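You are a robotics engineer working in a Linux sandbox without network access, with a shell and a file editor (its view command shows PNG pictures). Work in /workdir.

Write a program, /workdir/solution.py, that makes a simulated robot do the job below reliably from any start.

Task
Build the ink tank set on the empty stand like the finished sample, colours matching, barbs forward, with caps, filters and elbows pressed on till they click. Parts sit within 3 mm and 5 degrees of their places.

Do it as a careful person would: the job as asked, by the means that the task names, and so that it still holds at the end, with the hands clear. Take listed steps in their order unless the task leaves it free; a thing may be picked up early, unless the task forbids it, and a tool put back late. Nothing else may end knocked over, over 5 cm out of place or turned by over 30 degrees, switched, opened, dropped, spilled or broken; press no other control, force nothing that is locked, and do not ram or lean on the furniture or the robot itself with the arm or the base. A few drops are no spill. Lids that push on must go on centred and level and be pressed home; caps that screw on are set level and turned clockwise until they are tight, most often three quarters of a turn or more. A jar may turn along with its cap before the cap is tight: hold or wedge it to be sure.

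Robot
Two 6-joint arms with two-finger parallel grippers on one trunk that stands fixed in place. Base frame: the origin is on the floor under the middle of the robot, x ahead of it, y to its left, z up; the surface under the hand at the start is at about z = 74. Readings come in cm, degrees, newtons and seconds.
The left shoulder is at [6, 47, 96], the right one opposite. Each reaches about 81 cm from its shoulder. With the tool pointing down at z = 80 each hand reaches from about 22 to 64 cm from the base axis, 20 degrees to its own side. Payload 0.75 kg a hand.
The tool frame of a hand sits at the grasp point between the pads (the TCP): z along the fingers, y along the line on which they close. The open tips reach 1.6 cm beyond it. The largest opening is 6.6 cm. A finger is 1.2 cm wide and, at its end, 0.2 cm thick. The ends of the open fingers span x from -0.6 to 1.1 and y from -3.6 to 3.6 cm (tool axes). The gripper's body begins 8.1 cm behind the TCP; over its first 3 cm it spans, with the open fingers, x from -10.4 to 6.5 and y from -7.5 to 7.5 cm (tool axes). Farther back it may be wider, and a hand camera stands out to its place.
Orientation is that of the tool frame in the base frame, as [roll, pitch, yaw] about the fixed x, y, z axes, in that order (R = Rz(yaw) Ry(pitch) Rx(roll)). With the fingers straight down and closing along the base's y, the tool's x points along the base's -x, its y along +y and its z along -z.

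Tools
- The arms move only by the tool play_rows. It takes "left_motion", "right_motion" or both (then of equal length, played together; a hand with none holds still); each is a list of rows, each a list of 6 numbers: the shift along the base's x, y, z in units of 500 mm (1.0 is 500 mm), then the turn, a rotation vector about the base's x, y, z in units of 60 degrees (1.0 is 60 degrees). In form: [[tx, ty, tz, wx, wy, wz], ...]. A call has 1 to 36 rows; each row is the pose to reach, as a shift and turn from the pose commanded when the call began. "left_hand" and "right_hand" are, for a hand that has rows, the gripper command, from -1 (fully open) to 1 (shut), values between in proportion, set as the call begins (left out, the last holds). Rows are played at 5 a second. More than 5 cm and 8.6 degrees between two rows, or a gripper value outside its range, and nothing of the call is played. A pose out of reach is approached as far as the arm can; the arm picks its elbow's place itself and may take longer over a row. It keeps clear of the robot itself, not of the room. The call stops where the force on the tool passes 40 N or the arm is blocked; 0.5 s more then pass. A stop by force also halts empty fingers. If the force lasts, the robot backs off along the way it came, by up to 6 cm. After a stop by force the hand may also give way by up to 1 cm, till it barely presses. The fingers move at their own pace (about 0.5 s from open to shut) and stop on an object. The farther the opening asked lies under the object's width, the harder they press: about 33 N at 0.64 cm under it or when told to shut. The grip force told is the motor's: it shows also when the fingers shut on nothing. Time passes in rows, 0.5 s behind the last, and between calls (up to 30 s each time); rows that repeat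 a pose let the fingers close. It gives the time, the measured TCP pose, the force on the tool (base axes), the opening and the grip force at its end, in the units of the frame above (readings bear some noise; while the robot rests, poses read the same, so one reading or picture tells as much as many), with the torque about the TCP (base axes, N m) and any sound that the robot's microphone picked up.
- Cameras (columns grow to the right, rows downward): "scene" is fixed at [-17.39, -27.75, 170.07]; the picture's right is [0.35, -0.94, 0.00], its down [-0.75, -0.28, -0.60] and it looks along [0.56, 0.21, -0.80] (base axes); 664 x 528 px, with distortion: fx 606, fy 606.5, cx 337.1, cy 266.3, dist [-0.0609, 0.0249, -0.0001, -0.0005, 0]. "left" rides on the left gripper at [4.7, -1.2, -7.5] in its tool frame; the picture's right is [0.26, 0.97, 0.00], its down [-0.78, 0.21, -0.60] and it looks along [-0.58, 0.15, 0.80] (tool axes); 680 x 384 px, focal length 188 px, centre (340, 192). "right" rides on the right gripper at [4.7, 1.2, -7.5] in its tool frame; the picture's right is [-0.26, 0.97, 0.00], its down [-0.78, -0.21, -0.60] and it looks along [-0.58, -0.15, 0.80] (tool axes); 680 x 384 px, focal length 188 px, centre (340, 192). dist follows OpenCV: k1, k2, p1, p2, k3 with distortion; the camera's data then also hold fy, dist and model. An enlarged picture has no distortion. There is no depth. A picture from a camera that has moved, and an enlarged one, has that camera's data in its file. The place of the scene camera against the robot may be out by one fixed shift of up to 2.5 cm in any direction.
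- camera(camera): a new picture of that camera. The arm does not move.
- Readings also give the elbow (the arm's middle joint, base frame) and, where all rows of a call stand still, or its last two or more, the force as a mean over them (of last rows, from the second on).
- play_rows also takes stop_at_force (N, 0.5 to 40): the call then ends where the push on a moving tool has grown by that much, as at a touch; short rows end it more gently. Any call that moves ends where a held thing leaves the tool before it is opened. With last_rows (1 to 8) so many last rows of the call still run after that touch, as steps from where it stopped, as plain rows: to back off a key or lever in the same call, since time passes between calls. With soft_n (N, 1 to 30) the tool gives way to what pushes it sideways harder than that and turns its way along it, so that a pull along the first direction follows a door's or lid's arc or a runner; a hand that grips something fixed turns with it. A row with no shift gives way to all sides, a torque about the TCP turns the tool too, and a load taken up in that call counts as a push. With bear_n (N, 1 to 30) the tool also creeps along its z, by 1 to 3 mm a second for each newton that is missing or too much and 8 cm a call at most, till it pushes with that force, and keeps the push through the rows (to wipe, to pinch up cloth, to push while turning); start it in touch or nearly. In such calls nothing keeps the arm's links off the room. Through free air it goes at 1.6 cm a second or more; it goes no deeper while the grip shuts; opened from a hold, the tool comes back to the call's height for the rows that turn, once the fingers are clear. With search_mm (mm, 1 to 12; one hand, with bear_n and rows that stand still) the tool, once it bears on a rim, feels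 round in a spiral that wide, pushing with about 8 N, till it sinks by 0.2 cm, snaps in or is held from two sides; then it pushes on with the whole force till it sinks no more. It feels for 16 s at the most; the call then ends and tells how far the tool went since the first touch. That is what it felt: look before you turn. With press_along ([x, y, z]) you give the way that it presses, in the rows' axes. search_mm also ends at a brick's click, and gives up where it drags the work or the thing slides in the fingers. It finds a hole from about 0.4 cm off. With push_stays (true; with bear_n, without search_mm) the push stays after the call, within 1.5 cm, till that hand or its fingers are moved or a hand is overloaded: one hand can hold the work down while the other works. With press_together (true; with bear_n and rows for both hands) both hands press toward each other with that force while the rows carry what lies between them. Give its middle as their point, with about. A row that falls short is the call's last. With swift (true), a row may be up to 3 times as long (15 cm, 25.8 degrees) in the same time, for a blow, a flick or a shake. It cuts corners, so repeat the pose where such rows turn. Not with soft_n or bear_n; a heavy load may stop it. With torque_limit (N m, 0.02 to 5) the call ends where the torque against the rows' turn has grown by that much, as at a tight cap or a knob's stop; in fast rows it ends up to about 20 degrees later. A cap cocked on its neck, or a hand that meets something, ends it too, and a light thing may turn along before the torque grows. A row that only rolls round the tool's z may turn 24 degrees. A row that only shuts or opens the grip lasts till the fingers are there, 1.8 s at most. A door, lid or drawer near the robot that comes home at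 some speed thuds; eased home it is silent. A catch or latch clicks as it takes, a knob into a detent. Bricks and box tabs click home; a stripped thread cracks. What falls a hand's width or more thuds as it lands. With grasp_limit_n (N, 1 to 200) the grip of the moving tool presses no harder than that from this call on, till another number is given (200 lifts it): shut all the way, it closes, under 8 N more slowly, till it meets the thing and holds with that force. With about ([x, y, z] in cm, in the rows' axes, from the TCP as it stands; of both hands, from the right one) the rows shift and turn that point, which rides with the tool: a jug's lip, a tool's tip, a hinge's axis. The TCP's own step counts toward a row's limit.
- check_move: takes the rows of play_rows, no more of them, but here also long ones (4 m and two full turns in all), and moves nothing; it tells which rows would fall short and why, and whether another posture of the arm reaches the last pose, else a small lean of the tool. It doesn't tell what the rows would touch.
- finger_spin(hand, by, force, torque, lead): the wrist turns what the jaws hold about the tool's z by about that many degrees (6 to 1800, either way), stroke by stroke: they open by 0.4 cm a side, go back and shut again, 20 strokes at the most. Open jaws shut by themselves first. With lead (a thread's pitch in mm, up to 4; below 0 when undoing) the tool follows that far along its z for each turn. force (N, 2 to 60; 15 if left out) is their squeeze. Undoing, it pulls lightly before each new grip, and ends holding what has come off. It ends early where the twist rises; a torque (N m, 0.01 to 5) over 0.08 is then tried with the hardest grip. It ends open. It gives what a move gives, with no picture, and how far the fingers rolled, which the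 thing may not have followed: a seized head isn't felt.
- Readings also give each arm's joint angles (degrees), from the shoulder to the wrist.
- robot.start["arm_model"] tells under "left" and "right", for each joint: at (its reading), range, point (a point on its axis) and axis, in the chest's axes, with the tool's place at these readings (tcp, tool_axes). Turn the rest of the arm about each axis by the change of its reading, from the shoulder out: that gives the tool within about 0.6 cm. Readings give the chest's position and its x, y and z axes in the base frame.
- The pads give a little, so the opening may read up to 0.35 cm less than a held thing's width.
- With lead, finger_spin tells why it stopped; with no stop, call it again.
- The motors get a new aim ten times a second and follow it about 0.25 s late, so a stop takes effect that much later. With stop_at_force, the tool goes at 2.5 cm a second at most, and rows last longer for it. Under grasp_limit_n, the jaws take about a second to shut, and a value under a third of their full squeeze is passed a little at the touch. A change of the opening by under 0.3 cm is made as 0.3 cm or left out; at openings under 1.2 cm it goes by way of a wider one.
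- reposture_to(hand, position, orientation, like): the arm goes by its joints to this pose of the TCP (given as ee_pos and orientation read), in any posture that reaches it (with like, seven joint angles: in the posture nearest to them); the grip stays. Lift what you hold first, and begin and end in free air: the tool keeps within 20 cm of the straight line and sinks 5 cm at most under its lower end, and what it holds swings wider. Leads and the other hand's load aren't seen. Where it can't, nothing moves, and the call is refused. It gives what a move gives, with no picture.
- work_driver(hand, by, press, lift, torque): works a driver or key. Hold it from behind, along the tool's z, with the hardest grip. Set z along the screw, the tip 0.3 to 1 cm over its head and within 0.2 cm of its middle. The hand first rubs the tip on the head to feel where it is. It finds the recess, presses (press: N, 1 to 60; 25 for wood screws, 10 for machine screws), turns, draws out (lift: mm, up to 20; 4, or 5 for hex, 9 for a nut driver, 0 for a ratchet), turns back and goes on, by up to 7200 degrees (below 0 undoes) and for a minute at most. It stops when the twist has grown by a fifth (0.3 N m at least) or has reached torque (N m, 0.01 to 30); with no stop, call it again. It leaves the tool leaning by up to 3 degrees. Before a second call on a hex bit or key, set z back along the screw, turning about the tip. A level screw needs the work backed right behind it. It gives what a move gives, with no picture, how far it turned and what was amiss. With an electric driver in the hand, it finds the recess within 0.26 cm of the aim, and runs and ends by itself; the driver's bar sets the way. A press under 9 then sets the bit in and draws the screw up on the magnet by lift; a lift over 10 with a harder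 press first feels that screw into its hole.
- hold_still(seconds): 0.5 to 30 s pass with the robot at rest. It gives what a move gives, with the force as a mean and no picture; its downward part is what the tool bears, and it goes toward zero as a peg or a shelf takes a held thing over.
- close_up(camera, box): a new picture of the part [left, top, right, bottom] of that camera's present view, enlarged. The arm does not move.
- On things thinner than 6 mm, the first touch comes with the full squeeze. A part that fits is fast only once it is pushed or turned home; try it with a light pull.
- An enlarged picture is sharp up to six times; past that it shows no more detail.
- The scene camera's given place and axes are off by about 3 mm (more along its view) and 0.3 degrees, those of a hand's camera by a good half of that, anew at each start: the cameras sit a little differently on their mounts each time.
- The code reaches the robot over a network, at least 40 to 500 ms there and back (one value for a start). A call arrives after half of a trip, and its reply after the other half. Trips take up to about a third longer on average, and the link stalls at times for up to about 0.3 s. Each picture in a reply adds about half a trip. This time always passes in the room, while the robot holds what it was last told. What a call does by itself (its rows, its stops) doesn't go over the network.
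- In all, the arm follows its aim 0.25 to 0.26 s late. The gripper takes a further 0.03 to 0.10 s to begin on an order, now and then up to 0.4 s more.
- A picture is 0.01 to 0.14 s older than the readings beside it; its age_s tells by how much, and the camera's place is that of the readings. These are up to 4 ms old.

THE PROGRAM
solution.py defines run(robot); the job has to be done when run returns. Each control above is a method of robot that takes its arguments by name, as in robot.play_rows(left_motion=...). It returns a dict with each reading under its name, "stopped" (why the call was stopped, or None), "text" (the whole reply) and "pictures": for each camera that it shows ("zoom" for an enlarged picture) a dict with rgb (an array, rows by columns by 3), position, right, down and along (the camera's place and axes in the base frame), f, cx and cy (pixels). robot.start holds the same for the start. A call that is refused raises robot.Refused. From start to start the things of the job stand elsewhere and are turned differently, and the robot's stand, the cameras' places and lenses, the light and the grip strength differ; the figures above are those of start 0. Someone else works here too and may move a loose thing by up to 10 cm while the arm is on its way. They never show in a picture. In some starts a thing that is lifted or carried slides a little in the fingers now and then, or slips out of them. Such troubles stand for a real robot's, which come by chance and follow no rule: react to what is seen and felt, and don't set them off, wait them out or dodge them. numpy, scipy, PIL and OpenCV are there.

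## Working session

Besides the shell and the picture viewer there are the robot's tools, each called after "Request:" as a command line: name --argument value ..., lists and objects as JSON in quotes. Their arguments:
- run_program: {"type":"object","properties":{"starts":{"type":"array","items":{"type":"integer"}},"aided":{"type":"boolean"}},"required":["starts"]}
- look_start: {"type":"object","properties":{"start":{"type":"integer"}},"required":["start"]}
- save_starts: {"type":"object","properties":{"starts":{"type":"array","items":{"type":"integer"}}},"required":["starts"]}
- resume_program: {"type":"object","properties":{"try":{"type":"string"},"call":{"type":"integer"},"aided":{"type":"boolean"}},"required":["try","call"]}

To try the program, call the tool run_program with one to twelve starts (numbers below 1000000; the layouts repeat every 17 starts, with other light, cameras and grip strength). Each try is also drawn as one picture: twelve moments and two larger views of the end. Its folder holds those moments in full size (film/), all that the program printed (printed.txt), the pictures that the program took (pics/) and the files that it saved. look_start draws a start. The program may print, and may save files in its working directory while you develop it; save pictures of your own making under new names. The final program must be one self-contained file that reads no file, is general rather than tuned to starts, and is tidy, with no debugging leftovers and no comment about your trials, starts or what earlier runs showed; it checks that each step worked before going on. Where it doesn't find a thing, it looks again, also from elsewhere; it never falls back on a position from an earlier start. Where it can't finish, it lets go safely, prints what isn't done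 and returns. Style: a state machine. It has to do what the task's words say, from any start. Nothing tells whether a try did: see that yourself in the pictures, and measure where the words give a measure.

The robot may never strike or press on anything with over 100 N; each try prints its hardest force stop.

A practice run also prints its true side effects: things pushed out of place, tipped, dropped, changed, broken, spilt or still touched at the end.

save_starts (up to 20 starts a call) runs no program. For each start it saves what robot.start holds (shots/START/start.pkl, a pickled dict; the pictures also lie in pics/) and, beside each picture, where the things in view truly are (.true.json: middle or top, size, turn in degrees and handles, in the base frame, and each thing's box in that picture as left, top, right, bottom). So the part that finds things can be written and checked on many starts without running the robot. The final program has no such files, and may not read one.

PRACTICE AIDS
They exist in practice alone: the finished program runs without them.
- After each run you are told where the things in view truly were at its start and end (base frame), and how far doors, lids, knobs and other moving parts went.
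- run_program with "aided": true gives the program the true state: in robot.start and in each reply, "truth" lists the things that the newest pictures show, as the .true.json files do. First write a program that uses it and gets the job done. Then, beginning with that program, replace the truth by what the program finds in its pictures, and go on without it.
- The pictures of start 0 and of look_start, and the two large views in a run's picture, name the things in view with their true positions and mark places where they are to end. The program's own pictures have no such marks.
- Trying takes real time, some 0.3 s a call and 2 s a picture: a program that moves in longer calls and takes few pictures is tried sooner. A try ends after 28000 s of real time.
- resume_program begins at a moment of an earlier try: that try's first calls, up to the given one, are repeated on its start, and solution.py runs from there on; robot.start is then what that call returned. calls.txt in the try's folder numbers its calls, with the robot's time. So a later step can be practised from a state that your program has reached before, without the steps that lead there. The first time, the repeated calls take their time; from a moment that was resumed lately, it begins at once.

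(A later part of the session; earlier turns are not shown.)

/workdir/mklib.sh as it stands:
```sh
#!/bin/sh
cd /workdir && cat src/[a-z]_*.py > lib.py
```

Request:
run_program --starts '[100,101,102,103,104,105,106,107,108,109,110,111]' --aided true

```text
start 100: the program ran to its end; ended at 1226 s after 720 calls; force stops 0; side effects: none; picture: runs/028_start100/film.png
truly, at the start (base frame, cm): tank cover plate middle [33.8, -17.5, 75.1], turned 86.0 degrees; black square tank middle [41.1, 33.9, 78.8], turned 99.0 degrees; blue square tank middle [36.2, 26.8, 78.8], turned -3.0 degrees; red square tank middle [39.6, 16.6, 78.8], turned 35.0 degrees; yellow square tank middle [28.5, 5.3, 78.8], turned -97.0 degrees; black filler cap middle [27.2, -24.1, 74.8], turned -159.0 degrees; white disc filter middle [25.1, -16.4, 75.3], turned -59.0 degrees; black outlet elbow middle [35.4, -38.8, 75.6], turned -163.0 degrees; blue filler cap middle [40.8, -19.5, 74.8], turned -140.0 degrees; white disc filter middle [23.0, -31.2, 75.3], turned -170.0 degrees; blue outlet elbow middle [45.1, -38.0, 75.0], turned 138.0 degrees; red filler cap middle [28.4, -38.6, 75.4], turned 93.0 degrees; white disc filter middle [37.7, -33.5, 75.9], turned -13.0 degrees; red outlet elbow middle [40.3, -46.9, 75.6], turned -119.0 degrees; yellow filler cap middle [44.3, -51.7, 74.8], turned 180.0 degrees; white disc filter middle [43.5, -33.3, 75.3], turned 177.0 degrees
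truly, at the end (base frame, cm): tank cover plate middle [45.4, -2.0, 83.7], turned -90.0 degrees; black square tank middle [45.4, 3.9, 79.4], turned -90.0 degrees; blue square tank middle [45.4, -0.1, 79.4], turned -90.0 degrees; red square tank middle [45.5, -4.1, 79.4], turned -90.0 degrees; yellow square tank middle [45.4, -8.1, 79.4], turned -90.0 degrees; black filler cap middle [44.1, 3.9, 84.3], turned -21.0 degrees; white disc filter middle [46.9, -4.1, 84.7], turned 166.0 degrees; black outlet elbow middle [40.4, 3.9, 76.4], turned -90.0 degrees; blue filler cap middle [44.1, -0.1, 84.3], turned 100.0 degrees; white disc filter middle [46.9, -0.1, 84.7], turned 42.0 degrees; blue outlet elbow middle [40.4, -0.1, 76.4], turned -89.0 degrees; red filler cap middle [44.1, -4.1, 84.3], turned -42.0 degrees; white disc filter middle [46.9, -8.1, 84.7], turned 63.0 degrees; red outlet elbow middle [40.5, -4.0, 76.4], turned -91.0 degrees; yellow filler cap middle [44.1, -8.1, 84.3], turned 104.0 degrees; white disc filter middle [46.9, 3.9, 84.7], turned -107.0 degrees
The set is complete.

start 101: the program ran to its end; ended at 1188 s after 742 calls; force stops 0; side effects: none; picture: runs/028_start101/film.png
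truly, at the start (base frame, cm): tank cover plate middle [29.0, -7.1, 75.1], turned -9.0 degrees; black square tank middle [39.8, 25.0, 78.8], turned 158.0 degrees; blue square tank middle [30.4, 37.8, 78.8], turned -142.0 degrees; red square tank middle [29.8, 23.9, 78.8], turned -129.0 degrees; yellow square tank middle [35.0, 13.8, 78.8], turned 135.0 degrees; black filler cap middle [24.3, -51.4, 74.8], turned 100.0 degrees; white disc filter middle [33.5, -26.9, 75.3], turned 127.0 degrees; black outlet elbow middle [31.8, -39.2, 75.6], turned -74.0 degrees; blue filler cap middle [33.9, -18.2, 74.8], turned 148.0 degrees; white disc filter middle [44.7, -17.0, 75.3], turned -108.0 degrees; blue outlet elbow middle [32.2, -34.4, 75.6], turned -113.0 degrees; red filler cap middle [24.2, -43.5, 74.8], turned -77.0 degrees; white disc filter middle [25.6, -19.2, 75.3], turned -2.0 degrees; red outlet elbow middle [26.3, -15.4, 75.0], turned 156.0 degrees; yellow filler cap middle [30.2, -16.0, 74.8], turned 170.0 degrees; white disc filter middle [38.9, -19.5, 75.3], turned -39.0 degrees
truly, at the end (base frame, cm): tank cover plate middle [45.4, -2.0, 83.7], turned -91.0 degrees; black square tank middle [45.4, 4.0, 79.4], turned -90.0 degrees; blue square tank middle [45.4, 0.0, 79.4], turned -90.0 degrees; red square tank middle [45.4, -4.0, 79.4], turned -90.0 degrees; yellow square tank middle [45.4, -8.0, 79.4], turned -90.0 degrees; black filler cap middle [44.0, 4.0, 84.3], turned -35.0 degrees; white disc filter middle [46.8, 4.0, 84.7], turned 22.0 degrees; black outlet elbow middle [40.4, 4.0, 76.4], turned -89.0 degrees; blue filler cap middle [44.0, 0.0, 84.3], turned 177.0 degrees; white disc filter middle [46.8, -8.0, 84.7], turned 178.0 degrees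; blue outlet elbow middle [40.4, 0.0, 76.4], turned -90.0 degrees; red filler cap middle [44.0, -4.0, 84.3], turned -120.0 degrees; white disc filter middle [46.8, -4.0, 84.7], turned -168.0 degrees; red outlet elbow middle [40.4, -4.0, 76.4], turned -90.0 degrees; yellow filler cap middle [44.0, -8.0, 84.3], turned -55.0 degrees; white disc filter middle [46.8, 0.0, 84.7], turned -158.0 degrees
The set is complete.

start 102: the program ran to its end; ended at 1190 s after 749 calls; force stops 0; side effects: none; picture: runs/028_start102/film.png
truly, at the start (base frame, cm): tank cover plate middle [46.0, -17.0, 75.1], turned 0.0 degrees; black square tank middle [47.9, 36.8, 78.8], turned -159.0 degrees; blue square tank middle [42.3, 3.2, 78.8], turned 171.0 degrees; red square tank middle [49.5, 14.0, 78.8], turned -147.0 degrees; yellow square tank middle [40.5, 41.3, 78.8], turned -179.0 degrees; black filler cap middle [32.7, -27.3, 74.8], turned 151.0 degrees; white disc filter middle [49.2, -26.7, 75.3], turned -170.0 degrees; black outlet elbow middle [33.9, -16.3, 75.0], turned -66.0 degrees; blue filler cap middle [54.1, -42.3, 74.8], turned -66.0 degrees; white disc filter middle [33.5, -11.6, 75.3], turned -168.0 degrees; blue outlet elbow middle [42.4, -25.1, 75.0], turned -13.0 degrees; red filler cap middle [39.6, -3.2, 74.8], turned 93.0 degrees; white disc filter middle [55.8, -47.6, 75.3], turned 154.0 degrees; red outlet elbow middle [37.4, -28.9, 74.6], turned 173.0 degrees; yellow filler cap middle [33.7, -32.7, 74.8], turned -145.0 degrees; white disc filter middle [37.8, -23.2, 75.3], turned -141.0 degrees
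truly, at the end (base frame, cm): tank cover plate middle [55.4, -2.0, 83.7], turned -90.0 degrees; black square tank middle [55.4, 4.0, 79.4], turned -90.0 degrees; blue square tank middle [55.4, 0.0, 79.4], turned -90.0 degrees; red square tank middle [55.5, -4.1, 79.4], turned -90.0 degrees; yellow square tank middle [55.4, -8.1, 79.4], turned -90.0 degrees; black filler cap middle [54.0, 4.0, 84.3], turned -90.0 degrees; white disc filter middle [56.9, -8.1, 84.7], turned 101.0 degrees; black outlet elbow middle [50.4, 4.0, 76.4], turned -90.0 degrees; blue filler cap middle [54.1, 0.0, 84.3], turned -156.0 degrees; white disc filter middle [56.9, -4.1, 84.7], turned 43.0 degrees; blue outlet elbow middle [50.4, 0.0, 76.4], turned -91.0 degrees; red filler cap middle [54.1, -4.1, 84.3], turned -175.0 degrees; white disc filter middle [56.8, 4.0, 84.7], turned -56.0 degrees; red outlet elbow middle [50.4, -4.0, 76.4], turned -90.0 degrees; yellow filler cap middle [54.1, -8.0, 84.3], turned -54.0 degrees; white disc filter middle [56.9, 0.0, 84.7], turned 71.0 degrees
The set is complete.

start 103: the program ran to its end; ended at 1329 s after 817 calls; force stops 0; side effects: none; picture: runs/028_start103/film.png
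truly, at the start (base frame, cm): tank cover plate middle [39.1, -0.5, 75.1], turned 17.0 degrees; black square tank middle [39.6, 27.6, 78.8], turned 147.0 degrees; blue square tank middle [42.0, 46.3, 78.8], turned -50.0 degrees; red square tank middle [55.1, 38.4, 78.8], turned -66.0 degrees; yellow square tank middle [40.3, 10.6, 78.8], turned 159.0 degrees; black filler cap middle [37.6, -16.7, 74.8], turned 158.0 degrees; white disc filter middle [39.6, -22.0, 75.3], turned 27.0 degrees; black outlet elbow middle [54.4, -45.9, 75.0], turned -179.0 degrees; blue filler cap middle [36.8, -32.0, 75.4], turned 9.0 degrees; white disc filter middle [42.1, -15.3, 75.3], turned -134.0 degrees; blue outlet elbow middle [50.8, -10.1, 75.0], turned -86.0 degrees; red filler cap middle [31.0, -16.1, 74.8], turned 45.0 degrees; white disc filter middle [52.9, -13.6, 75.3], turned -58.0 degrees; red outlet elbow middle [37.2, -9.1, 75.0], turned -36.0 degrees; yellow filler cap middle [51.7, -17.5, 74.8], turned 121.0 degrees; white disc filter middle [43.5, -10.4, 75.3], turned 48.0 degrees
truly, at the end (base frame, cm): tank cover plate middle [55.3, 3.1, 83.7], turned -90.0 degrees; black square tank middle [55.4, 9.1, 79.4], turned -90.0 degrees; blue square tank middle [55.3, 5.1, 79.4], turned -90.0 degrees; red square tank middle [55.4, 1.0, 79.4], turned -90.0 degrees; yellow square tank middle [55.4, -3.0, 79.4], turned -90.0 degrees; black filler cap middle [54.0, 9.1, 84.3], turned -143.0 degrees; white disc filter middle [56.8, 9.1, 84.7], turned -6.0 degrees; black outlet elbow middle [50.4, 9.1, 76.4], turned -90.0 degrees; blue filler cap middle [54.0, 5.1, 84.3], turned 84.0 degrees; white disc filter middle [56.8, 1.0, 84.7], turned -180.0 degrees; blue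 outlet elbow middle [50.4, 5.1, 76.4], turned -91.0 degrees; red filler cap middle [54.0, 1.0, 84.3], turned 152.0 degrees; white disc filter middle [56.8, -2.9, 84.7], turned -119.0 degrees; red outlet elbow middle [50.4, 1.1, 76.4], turned -90.0 degrees; yellow filler cap middle [54.0, -3.0, 84.3], turned 91.0 degrees; white disc filter middle [56.8, 5.1, 84.7], turned 47.0 degrees
The set is complete.

start 104: the program ran to its end; ended at 1395 s after 763 calls; force stops 0; side effects: none; picture: runs/028_start104/film.png
truly, at the start (base frame, cm): tank cover plate middle [36.5, 18.7, 75.1], turned -26.0 degrees; black square tank middle [28.5, 38.4, 78.8], turned -26.0 degrees; blue square tank middle [40.2, 29.6, 78.8], turned 49.0 degrees; red square tank middle [36.4, 5.7, 78.8], turned 64.0 degrees; yellow square tank middle [48.0, 47.4, 78.8], turned 77.0 degrees; black filler cap middle [42.4, -12.2, 74.8], turned 20.0 degrees; white disc filter middle [36.1, -11.4, 75.3], turned -9.0 degrees; black outlet elbow middle [39.7, -30.3, 75.6], turned 44.0 degrees; blue filler cap middle [26.1, -44.8, 74.8], turned -21.0 degrees; white disc filter middle [36.7, -5.6, 75.3], turned -129.0 degrees; blue outlet elbow middle [49.7, -36.6, 75.6], turned 123.0 degrees; red filler cap middle [28.9, -31.6, 74.8], turned 50.0 degrees; white disc filter middle [47.4, -22.6, 75.3], turned 99.0 degrees; red outlet elbow middle [34.2, -18.6, 75.0], turned 105.0 degrees; yellow filler cap middle [29.9, -43.2, 74.8], turned -89.0 degrees; white disc filter middle [48.0, -18.8, 75.3], turned 64.0 degrees
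truly, at the end (base frame, cm): tank cover plate middle [50.2, 3.0, 83.7], turned -89.0 degrees; black square tank middle [50.2, 9.1, 79.4], turned -90.0 degrees; blue square tank middle [50.2, 5.1, 79.4], turned -90.0 degrees; red square tank middle [50.3, 1.0, 79.4], turned -90.0 degrees; yellow square tank middle [50.3, -3.0, 79.4], turned -90.0 degrees; black filler cap middle [48.9, 9.1, 84.3], turned 94.0 degrees; white disc filter middle [51.7, 5.1, 84.7], turned 82.0 degrees; black outlet elbow middle [45.2, 9.0, 76.4], turned -90.0 degrees; blue filler cap middle [48.9, 5.1, 84.3], turned 7.0 degrees; white disc filter middle [51.8, 1.0, 84.7], turned -114.0 degrees; blue outlet elbow middle [45.3, 5.0, 76.4], turned -90.0 degrees; red filler cap middle [49.0, 1.0, 84.3], turned -176.0 degrees; white disc filter middle [51.7, 9.1, 84.7], turned -155.0 degrees; red outlet elbow middle [45.3, 1.0, 76.4], turned -91.0 degrees; yellow filler cap middle [48.9, -3.0, 84.3], turned -179.0 degrees; white disc filter middle [51.7, -3.0, 84.7], turned 111.0 degrees
The set is complete.

start 105: the program ran to its end; ended at 1427 s after 874 calls; force stops 0; side effects: none; picture: runs/028_start105/film.png
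truly, at the start (base frame, cm): tank cover plate middle [45.0, 2.6, 75.1], turned -75.0 degrees; black square tank middle [41.0, 16.8, 78.8], turned -29.0 degrees; blue square tank middle [41.7, 31.3, 78.8], turned -145.0 degrees; red square tank middle [41.3, 42.2, 78.8], turned 3.0 degrees; yellow square tank middle [56.2, 39.8, 78.8], turned -45.0 degrees; black filler cap middle [37.6, -35.0, 74.8], turned 145.0 degrees; white disc filter middle [45.7, -8.9, 75.3], turned -107.0 degrees; black outlet elbow middle [49.2, -14.4, 75.0], turned -25.0 degrees; blue filler cap middle [39.9, -18.4, 74.8], turned -77.0 degrees; white disc filter middle [58.6, -11.3, 75.3], turned 9.0 degrees; blue outlet elbow middle [42.0, -45.6, 75.0], turned 92.0 degrees; red filler cap middle [51.5, -30.2, 75.4], turned 89.0 degrees; white disc filter middle [37.6, -38.7, 75.3], turned -90.0 degrees; red outlet elbow middle [53.1, -9.3, 75.0], turned 119.0 degrees; yellow filler cap middle [54.9, -31.0, 75.4], turned -70.0 degrees; white disc filter middle [52.0, -19.1, 75.3], turned -77.0 degrees
truly, at the end (base frame, cm): tank cover plate middle [60.3, 3.0, 83.7], turned -91.0 degrees; black square tank middle [60.3, 9.1, 79.4], turned -91.0 degrees; blue square tank middle [60.3, 5.1, 79.4], turned -90.0 degrees; red square tank middle [60.3, 1.1, 79.4], turned -91.0 degrees; yellow square tank middle [60.2, -3.0, 79.4], turned -90.0 degrees; black filler cap middle [58.9, 9.1, 84.3], turned 95.0 degrees; white disc filter middle [61.7, 1.0, 84.7], turned -111.0 degrees; black outlet elbow middle [55.3, 9.1, 76.4], turned -90.0 degrees; blue filler cap middle [58.9, 5.1, 84.3], turned -93.0 degrees; white disc filter middle [61.7, 5.1, 84.7], turned -140.0 degrees; blue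 outlet elbow middle [55.3, 5.1, 76.4], turned -91.0 degrees; red filler cap middle [58.9, 1.1, 84.3], turned -168.0 degrees; white disc filter middle [61.7, 9.1, 84.7], turned -1.0 degrees; red outlet elbow middle [55.2, 1.1, 76.4], turned -92.0 degrees; yellow filler cap middle [58.9, -3.0, 84.3], turned 49.0 degrees; white disc filter middle [61.7, -3.0, 84.7], turned -138.0 degrees
The set is complete.

start 106: the program ran to its end; ended at 1370 s after 705 calls; force stops 0; side effects: none; picture: runs/028_start106/film.png
truly, at the start (base frame, cm): tank cover plate middle [31.4, 16.6, 75.1], turned 81.0 degrees; black square tank middle [36.6, 33.5, 78.8], turned 141.0 degrees; blue square tank middle [40.3, 23.2, 78.8], turned 22.0 degrees; red square tank middle [28.1, 41.7, 78.8], turned 77.0 degrees; yellow square tank middle [26.5, 34.7, 78.8], turned -117.0 degrees; black filler cap middle [24.7, -33.1, 74.8], turned 64.0 degrees; white disc filter middle [34.1, -6.3, 75.3], turned 173.0 degrees; black outlet elbow middle [33.6, -38.4, 75.6], turned 95.0 degrees; blue filler cap middle [26.1, -24.4, 74.8], turned 146.0 degrees; white disc filter middle [38.9, -51.9, 74.8], turned -140.0 degrees; blue outlet elbow middle [30.2, -38.8, 75.6], turned -23.0 degrees; red filler cap middle [27.6, 3.0, 74.8], turned 24.0 degrees; white disc filter middle [41.7, -21.7, 75.3], turned -170.0 degrees; red outlet elbow middle [34.7, -51.7, 75.0], turned -115.0 degrees; yellow filler cap middle [23.7, -49.9, 74.8], turned -173.0 degrees; white disc filter middle [31.4, -26.6, 75.3], turned -62.0 degrees
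truly, at the end (base frame, cm): tank cover plate middle [45.4, -2.1, 83.7], turned -90.0 degrees; black square tank middle [45.4, 3.9, 79.4], turned -90.0 degrees; blue square tank middle [45.4, -0.1, 79.4], turned -90.0 degrees; red square tank middle [45.4, -4.1, 79.4], turned -90.0 degrees; yellow square tank middle [45.5, -8.1, 79.4], turned -90.0 degrees; black filler cap middle [44.0, 3.9, 84.3], turned -82.0 degrees; white disc filter middle [46.8, -4.1, 84.7], turned 158.0 degrees; black outlet elbow middle [40.4, 3.9, 76.4], turned -90.0 degrees; blue filler cap middle [44.0, -0.1, 84.3], turned -34.0 degrees; white disc filter middle [46.8, 3.9, 84.7], turned -5.0 degrees; blue outlet elbow middle [40.4, -0.1, 76.4], turned -90.0 degrees; red filler cap middle [44.0, -4.1, 84.3], turned -95.0 degrees; white disc filter middle [46.8, -0.1, 84.7], turned -138.0 degrees; red outlet elbow middle [40.4, -4.1, 76.4], turned -90.0 degrees; yellow filler cap middle [44.1, -8.1, 84.3], turned -38.0 degrees; white disc filter middle [46.9, -8.1, 84.7], turned 134.0 degrees
The set is complete.

start 107: the program ran to its end; ended at 1493 s after 820 calls; force stops 0; side effects: none; picture: runs/028_start107/film.png
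truly, at the start (base frame, cm): tank cover plate middle [45.1, 5.6, 75.1], turned -82.0 degrees; black square tank middle [50.4, 44.3, 78.8], turned 17.0 degrees; blue square tank middle [52.4, 30.3, 78.8], turned 137.0 degrees; red square tank middle [43.5, 30.2, 78.8], turned -128.0 degrees; yellow square tank middle [52.6, 21.0, 78.8], turned -71.0 degrees; black filler cap middle [42.9, -19.5, 74.8], turned 138.0 degrees; white disc filter middle [38.1, -39.2, 75.3], turned 19.0 degrees; black outlet elbow middle [60.4, -44.5, 75.0], turned 53.0 degrees; blue filler cap middle [43.3, -43.8, 75.4], turned -38.0 degrees; white disc filter middle [38.6, -29.1, 75.3], turned 166.0 degrees; blue outlet elbow middle [51.9, -36.2, 75.6], turned -28.0 degrees; red filler cap middle [50.0, -22.4, 74.8], turned -25.0 degrees; white disc filter middle [60.6, -37.8, 75.3], turned -125.0 degrees; red outlet elbow middle [38.1, -25.5, 75.0], turned 81.0 degrees; yellow filler cap middle [54.3, -12.2, 74.8], turned -94.0 degrees; white disc filter middle [53.2, -47.5, 75.3], turned 108.0 degrees
truly, at the end (base frame, cm): tank cover plate middle [60.3, 3.0, 83.7], turned -89.0 degrees; black square tank middle [60.3, 9.1, 79.4], turned -90.0 degrees; blue square tank middle [60.3, 5.1, 79.4], turned -90.0 degrees; red square tank middle [60.3, 1.1, 79.4], turned -90.0 degrees; yellow square tank middle [60.3, -2.9, 79.4], turned -89.0 degrees; black filler cap middle [58.9, 9.1, 84.3], turned -178.0 degrees; white disc filter middle [61.8, 5.1, 84.7], turned 140.0 degrees; black outlet elbow middle [55.3, 9.1, 76.4], turned -90.0 degrees; blue filler cap middle [59.0, 5.1, 84.3], turned -84.0 degrees; white disc filter middle [61.8, 1.1, 84.7], turned 135.0 degrees;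 blue outlet elbow middle [55.3, 5.1, 76.4], turned -91.0 degrees; red filler cap middle [59.0, 1.1, 84.3], turned 100.0 degrees; white disc filter middle [61.8, -2.9, 84.7], turned -155.0 degrees; red outlet elbow middle [55.3, 1.1, 76.4], turned -91.0 degrees; yellow filler cap middle [59.0, -2.9, 84.3], turned -34.0 degrees; white disc filter middle [61.7, 9.1, 84.7], turned 168.0 degrees
The set is complete.

start 108: the program ran to its end; ended at 1292 s after 781 calls; force stops 0; side effects: none; picture: runs/028_start108/film.png
truly, at the start (base frame, cm): tank cover plate middle [32.1, -4.8, 75.1], turned -93.0 degrees; black square tank middle [25.9, 26.5, 78.8], turned -97.0 degrees; blue square tank middle [37.7, 41.7, 78.8], turned 146.0 degrees; red square tank middle [29.0, 9.3, 78.8], turned 13.0 degrees; yellow square tank middle [38.0, 25.7, 78.8], turned 105.0 degrees; black filler cap middle [27.5, -16.4, 74.8], turned 171.0 degrees; white disc filter middle [44.4, -24.3, 75.3], turned 82.0 degrees; black outlet elbow middle [35.6, -20.2, 75.0], turned -140.0 degrees; blue filler cap middle [38.0, -43.2, 75.4], turned 47.0 degrees; white disc filter middle [43.9, -38.3, 75.3], turned -160.0 degrees; blue outlet elbow middle [21.9, -25.2, 75.0], turned 144.0 degrees; red filler cap middle [31.8, -16.0, 74.8], turned -171.0 degrees; white disc filter middle [45.9, -45.7, 75.3], turned 132.0 degrees; red outlet elbow middle [22.5, -36.2, 75.0], turned 167.0 degrees; yellow filler cap middle [41.7, -10.4, 74.8], turned -147.0 degrees; white disc filter middle [24.0, -21.0, 75.3], turned 6.0 degrees
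truly, at the end (base frame, cm): tank cover plate middle [45.3, 2.8, 83.7], turned -91.0 degrees; black square tank middle [45.4, 8.8, 79.4], turned -91.0 degrees; blue square tank middle [45.3, 4.8, 79.4], turned -91.0 degrees; red square tank middle [45.3, 0.9, 79.4], turned -91.0 degrees; yellow square tank middle [45.1, -3.2, 79.4], turned -91.0 degrees; black filler cap middle [44.1, 8.8, 84.3], turned 20.0 degrees; white disc filter middle [46.7, 4.8, 84.7], turned 153.0 degrees; black outlet elbow middle [40.4, 8.9, 76.4], turned -91.0 degrees; blue filler cap middle [43.9, 4.8, 84.3], turned 106.0 degrees; white disc filter middle [46.6, -3.2, 84.7], turned 124.0 degrees; blue outlet elbow middle [40.3, 4.9, 76.4], turned -91.0 degrees; red filler cap middle [43.9, 0.9, 84.3], turned -60.0 degrees; white disc filter middle [46.9, 8.8, 84.7], turned -5.0 degrees; red outlet elbow middle [40.2, 0.9, 76.4], turned -91.0 degrees; yellow filler cap middle [43.8, -3.2, 84.3], turned 123.0 degrees; white disc filter middle [46.7, 0.8, 84.7], turned -157.0 degrees
The set is complete.

start 109: the program ran to its end; ended at 1426 s after 852 calls; force stops 0; side effects: none; picture: runs/028_start109/film.png
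truly, at the start (base frame, cm): tank cover plate middle [40.1, -8.5, 75.1], turned 6.0 degrees; black square tank middle [40.9, 9.8, 78.8], turned 31.0 degrees; blue square tank middle [44.5, 1.9, 78.8], turned 22.0 degrees; red square tank middle [46.7, 39.1, 78.8], turned -16.0 degrees; yellow square tank middle [44.5, 47.0, 78.8], turned -172.0 degrees; black filler cap middle [55.5, -52.0, 74.8], turned 158.0 degrees; white disc filter middle [33.9, -27.6, 75.3], turned -133.0 degrees; black outlet elbow middle [34.1, -41.0, 75.0], turned 169.0 degrees; blue filler cap middle [44.4, -18.0, 74.8], turned 131.0 degrees; white disc filter middle [39.7, -18.4, 75.3], turned -101.0 degrees; blue outlet elbow middle [55.0, -24.8, 75.0], turned 21.0 degrees; red filler cap middle [37.9, -44.0, 75.4], turned 43.0 degrees; white disc filter middle [55.0, -19.7, 75.3], turned 43.0 degrees; red outlet elbow middle [53.7, -38.5, 75.0], turned 106.0 degrees; yellow filler cap middle [43.5, -25.2, 74.8], turned 128.0 degrees; white disc filter middle [45.2, -37.4, 75.9], turned -123.0 degrees
truly, at the end (base frame, cm): tank cover plate middle [55.3, -2.1, 83.7], turned -91.0 degrees; black square tank middle [55.4, 3.9, 79.4], turned -90.0 degrees; blue square tank middle [55.3, -0.1, 79.4], turned -91.0 degrees; red square tank middle [55.3, -4.1, 79.4], turned -90.0 degrees; yellow square tank middle [55.3, -8.1, 79.4], turned -90.0 degrees; black filler cap middle [54.0, 3.9, 84.3], turned -112.0 degrees; white disc filter middle [56.7, -8.1, 84.7], turned 91.0 degrees; black outlet elbow middle [50.4, 3.9, 76.4], turned -90.0 degrees; blue filler cap middle [54.0, -0.1, 84.3], turned -169.0 degrees; white disc filter middle [56.7, -4.1, 84.7], turned 135.0 degrees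; blue outlet elbow middle [50.3, -0.1, 76.4], turned -90.0 degrees; red filler cap middle [53.9, -4.1, 84.3], turned 148.0 degrees; white disc filter middle [56.8, -0.1, 84.7], turned 12.0 degrees; red outlet elbow middle [50.3, -4.1, 76.4], turned -90.0 degrees; yellow filler cap middle [53.9, -8.1, 84.3], turned -128.0 degrees; white disc filter middle [56.8, 3.9, 84.7], turned 146.0 degrees
The set is complete.

start 110: the program ran to its end; ended at 1679 s after 862 calls; force stops 0; side effects: none; picture: runs/028_start110/film.png
truly, at the start (base frame, cm): tank cover plate middle [29.7, -14.2, 75.1], turned -85.0 degrees; black square tank middle [40.7, 32.8, 78.8], turned 89.0 degrees; blue square tank middle [30.6, 5.9, 78.8], turned -23.0 degrees; red square tank middle [41.9, 18.4, 78.8], turned -110.0 degrees; yellow square tank middle [31.5, 17.2, 78.8], turned 68.0 degrees; black filler cap middle [42.9, -27.1, 75.4], turned 175.0 degrees; white disc filter middle [48.7, -12.5, 75.3], turned 172.0 degrees; black outlet elbow middle [50.3, -43.9, 75.0], turned -37.0 degrees; blue filler cap middle [35.5, -37.1, 75.4], turned -1.0 degrees; white disc filter middle [35.1, -29.4, 75.9], turned 26.0 degrees; blue outlet elbow middle [28.5, -43.8, 75.0], turned 12.0 degrees; red filler cap middle [39.8, 1.2, 74.8], turned -153.0 degrees; white disc filter middle [47.6, -17.8, 75.3], turned -1.0 degrees; red outlet elbow middle [42.1, -39.9, 75.6], turned 116.0 degrees; yellow filler cap middle [33.8, -3.3, 74.8], turned 93.0 degrees; white disc filter middle [39.8, -18.7, 75.3], turned -143.0 degrees
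truly, at the end (base frame, cm): tank cover plate middle [50.4, 3.0, 83.7], turned -89.0 degrees; black square tank middle [50.4, 9.0, 79.4], turned -90.0 degrees; blue square tank middle [50.4, 5.0, 79.4], turned -90.0 degrees; red square tank middle [50.4, 1.0, 79.4], turned -90.0 degrees; yellow square tank middle [50.4, -3.0, 79.4], turned -90.0 degrees; white disc filter middle [51.9, 1.0, 84.7], turned 100.0 degrees; black outlet elbow middle [45.4, 9.0, 76.4], turned -90.0 degrees; blue filler cap middle [49.1, 5.0, 84.3], turned 29.0 degrees; white disc filter middle [51.8, 9.0, 84.7], turned 146.0 degrees; blue outlet elbow middle [45.4, 5.0, 76.4], turned -90.0 degrees; red filler cap middle [49.1, 1.0, 84.3], turned -78.0 degrees; white disc filter middle [51.9, -3.0, 84.7], turned 27.0 degrees; red outlet elbow middle [45.4, 1.0, 76.4], turned -91.0 degrees; yellow filler cap middle [49.1, -3.0, 84.3], turned -159.0 degrees; white disc filter middle [51.9, 5.0, 84.7], turned 111.0 degrees; yellow outlet elbow middle [45.4, -3.0, 76.4], turned -91.0 degrees
The set is complete.

start 111: the program ran to its end; ended at 1280 s after 800 calls; force stops 0; side effects: none; picture: runs/028_start111/film.png
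truly, at the start (base frame, cm): tank cover plate middle [32.0, -10.7, 75.1], turned -76.0 degrees; black square tank middle [42.4, 22.9, 78.8], turned -173.0 degrees; blue square tank middle [35.3, 22.1, 78.8], turned 108.0 degrees; red square tank middle [35.7, 6.0, 78.8], turned -73.0 degrees; yellow square tank middle [31.4, 33.2, 78.8], turned 90.0 degrees; black filler cap middle [47.7, -33.7, 74.8], turned -57.0 degrees; white disc filter middle [48.5, -20.1, 75.3], turned 35.0 degrees; black outlet elbow middle [47.9, -46.5, 75.0], turned 81.0 degrees; blue filler cap middle [35.1, -22.1, 74.8], turned 75.0 degrees; white disc filter middle [41.0, -42.7, 75.9], turned -157.0 degrees; blue outlet elbow middle [49.6, -41.4, 75.0], turned -83.0 degrees; red filler cap middle [34.1, -43.1, 75.4], turned -107.0 degrees; white disc filter middle [27.1, -43.7, 75.3], turned 39.0 degrees; red outlet elbow middle [41.9, -11.9, 75.0], turned -32.0 degrees; yellow filler cap middle [26.2, -39.8, 74.8], turned 98.0 degrees; white disc filter middle [28.0, -30.6, 75.3], turned -151.0 degrees
truly, at the end (base frame, cm): tank cover plate middle [49.6, 3.8, 83.7], turned -90.0 degrees; black square tank middle [49.6, 9.8, 79.4], turned -90.0 degrees; blue square tank middle [49.6, 5.7, 79.4], turned -90.0 degrees; red square tank middle [49.6, 1.7, 79.4], turned -90.0 degrees; yellow square tank middle [49.7, -2.3, 79.4], turned -90.0 degrees; white disc filter middle [51.1, 1.7, 84.7], turned 50.0 degrees; black outlet elbow middle [44.6, 9.7, 76.4], turned -90.0 degrees; blue filler cap middle [48.3, 5.7, 84.3], turned 60.0 degrees; white disc filter middle [51.1, -2.3, 84.7], turned 115.0 degrees; blue outlet elbow middle [44.7, 5.7, 76.4], turned -90.0 degrees;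 red filler cap middle [48.3, 1.7, 84.3], turned 28.0 degrees; red outlet elbow middle [44.7, 1.7, 76.4], turned -91.0 degrees; yellow filler cap middle [48.3, -2.3, 84.3], turned -52.0 degrees; white disc filter middle [51.1, 5.7, 84.7], turned 136.0 degrees; yellow outlet elbow middle [44.7, -2.3, 76.4], turned -90.0 degrees; peg board middle [38.8, -35.0, 74.5], turned -90.0 degrees
The set is complete.
```

```bash
cd /workdir && ls runs | tail -30 && cat mkfinal.sh && for s in 100 101 102 103 104 105 106 107 108 109 110 111; do echo "== $s snaps $(grep -c 'TEXT.*snap' runs/028_start$s/say.txt)"; grep -E "SETBACK|TAMP|SEARCH|END|Trace" runs/028_start$s/say.txt | cut -c1-170; done
```

```text
026_start74
026_start75
026_start76
026_start77
026_start78
026_start81
027_start1020
027_start2043
027_start3065
027_start4084
027_start5101
027_start6127
027_start7149
027_start79
027_start80
027_start82
027_start83
027_start84
028_start100
028_start101
028_start102
028_start103
028_start104
028_start105
028_start106
028_start107
028_start108
028_start109
028_start110
028_start111
#!/bin/sh
cd /workdir && ./mklib.sh && grep -v '#D$' lib.py > solution.py && python3 -c "import solution" && awk 'length>120 {print NR": too long"}' solution.py; wc solution.py; md5sum solution.py
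== 100 snaps 12
[160] SETBACK blue tank stopped in row 5 (left hand): the held thing left the tool; the commanded pose is now the measured one
[162] SETBACK blue tank the hand is empty
[162] SEARCH blue tank t=299 cpu=133
[268] SETBACK grey plate stopped in row 7 (right hand): the held thing left the tool; the commanded pose is now the measured one
[270] SETBACK grey plate the hand is empty
[270] SEARCH grey plate t=485 cpu=153
[720] END real 2318 cpu 255
== 101 snaps 12
[320] SETBACK red cap it does not go in
[432] SETBACK black cap it does not go in
[725] TAMP black elbow t=1163 cpu=206
[742] END real 2253 cpu 210
== 102 snaps 12
[623] TAMP blue elbow t=991 cpu=184
[749] END real 2222 cpu 207
== 103 snaps 12
[434] SETBACK white filter it is not where it was
[434] SEARCH white filter t=692 cpu=155
[602] SETBACK white filter it has moved in the fingers
[817] END real 2314 cpu 221
== 104 snaps 12
[208] SETBACK yellow tank it does not go in
[667] TAMP blue elbow t=1219 cpu=204
[763] END real 2408 cpu 224
== 105 snaps 12
[151] SETBACK red tank stopped in row 2 (left hand): the held thing left the tool; the commanded pose is now the measured one
[153] SETBACK red tank the hand is empty
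[153] SEARCH red tank t=263 cpu=148
[472] SETBACK black cap it is not where it was
[472] SEARCH black cap t=750 cpu=210
[544] TAMP white filter t=859 cpu=229
[874] END real 2495 cpu 283
== 106 snaps 12
[381] SETBACK black cap it lies otherwise
[705] END real 2406 cpu 245
== 107 snaps 12
[362] SETBACK blue cap it is not where it was
[362] SEARCH blue cap t=656 cpu=158
[820] END real 2526 cpu 237
== 108 snaps 12
[191] SETBACK yellow tank it has moved in the fingers
[294] SETBACK red cap it is not where it was
[294] SEARCH red cap t=488 cpu=154
[781] END real 2475 cpu 260
== 109 snaps 12
[137] SEARCH  t=253 cpu=184
[738] TAMP blue elbow t=1244 cpu=368
[852] END real 2744 cpu 388
== 110 snaps 12
[125] SEARCH  t=285 cpu=177
[231] SETBACK blue tank it lies otherwise
[548] TAMP white filter t=1095 cpu=274
[680] TAMP red elbow t=1332 cpu=295
[796] TAMP yellow elbow t=1549 cpu=315
[862] END real 2884 cpu 329
== 111 snaps 12
[363] SETBACK yellow cap it is not where it was
[363] SEARCH yellow cap t=595 cpu=150
[491] TAMP white filter t=794 cpu=176
[800] END real 2308 cpu 227
```

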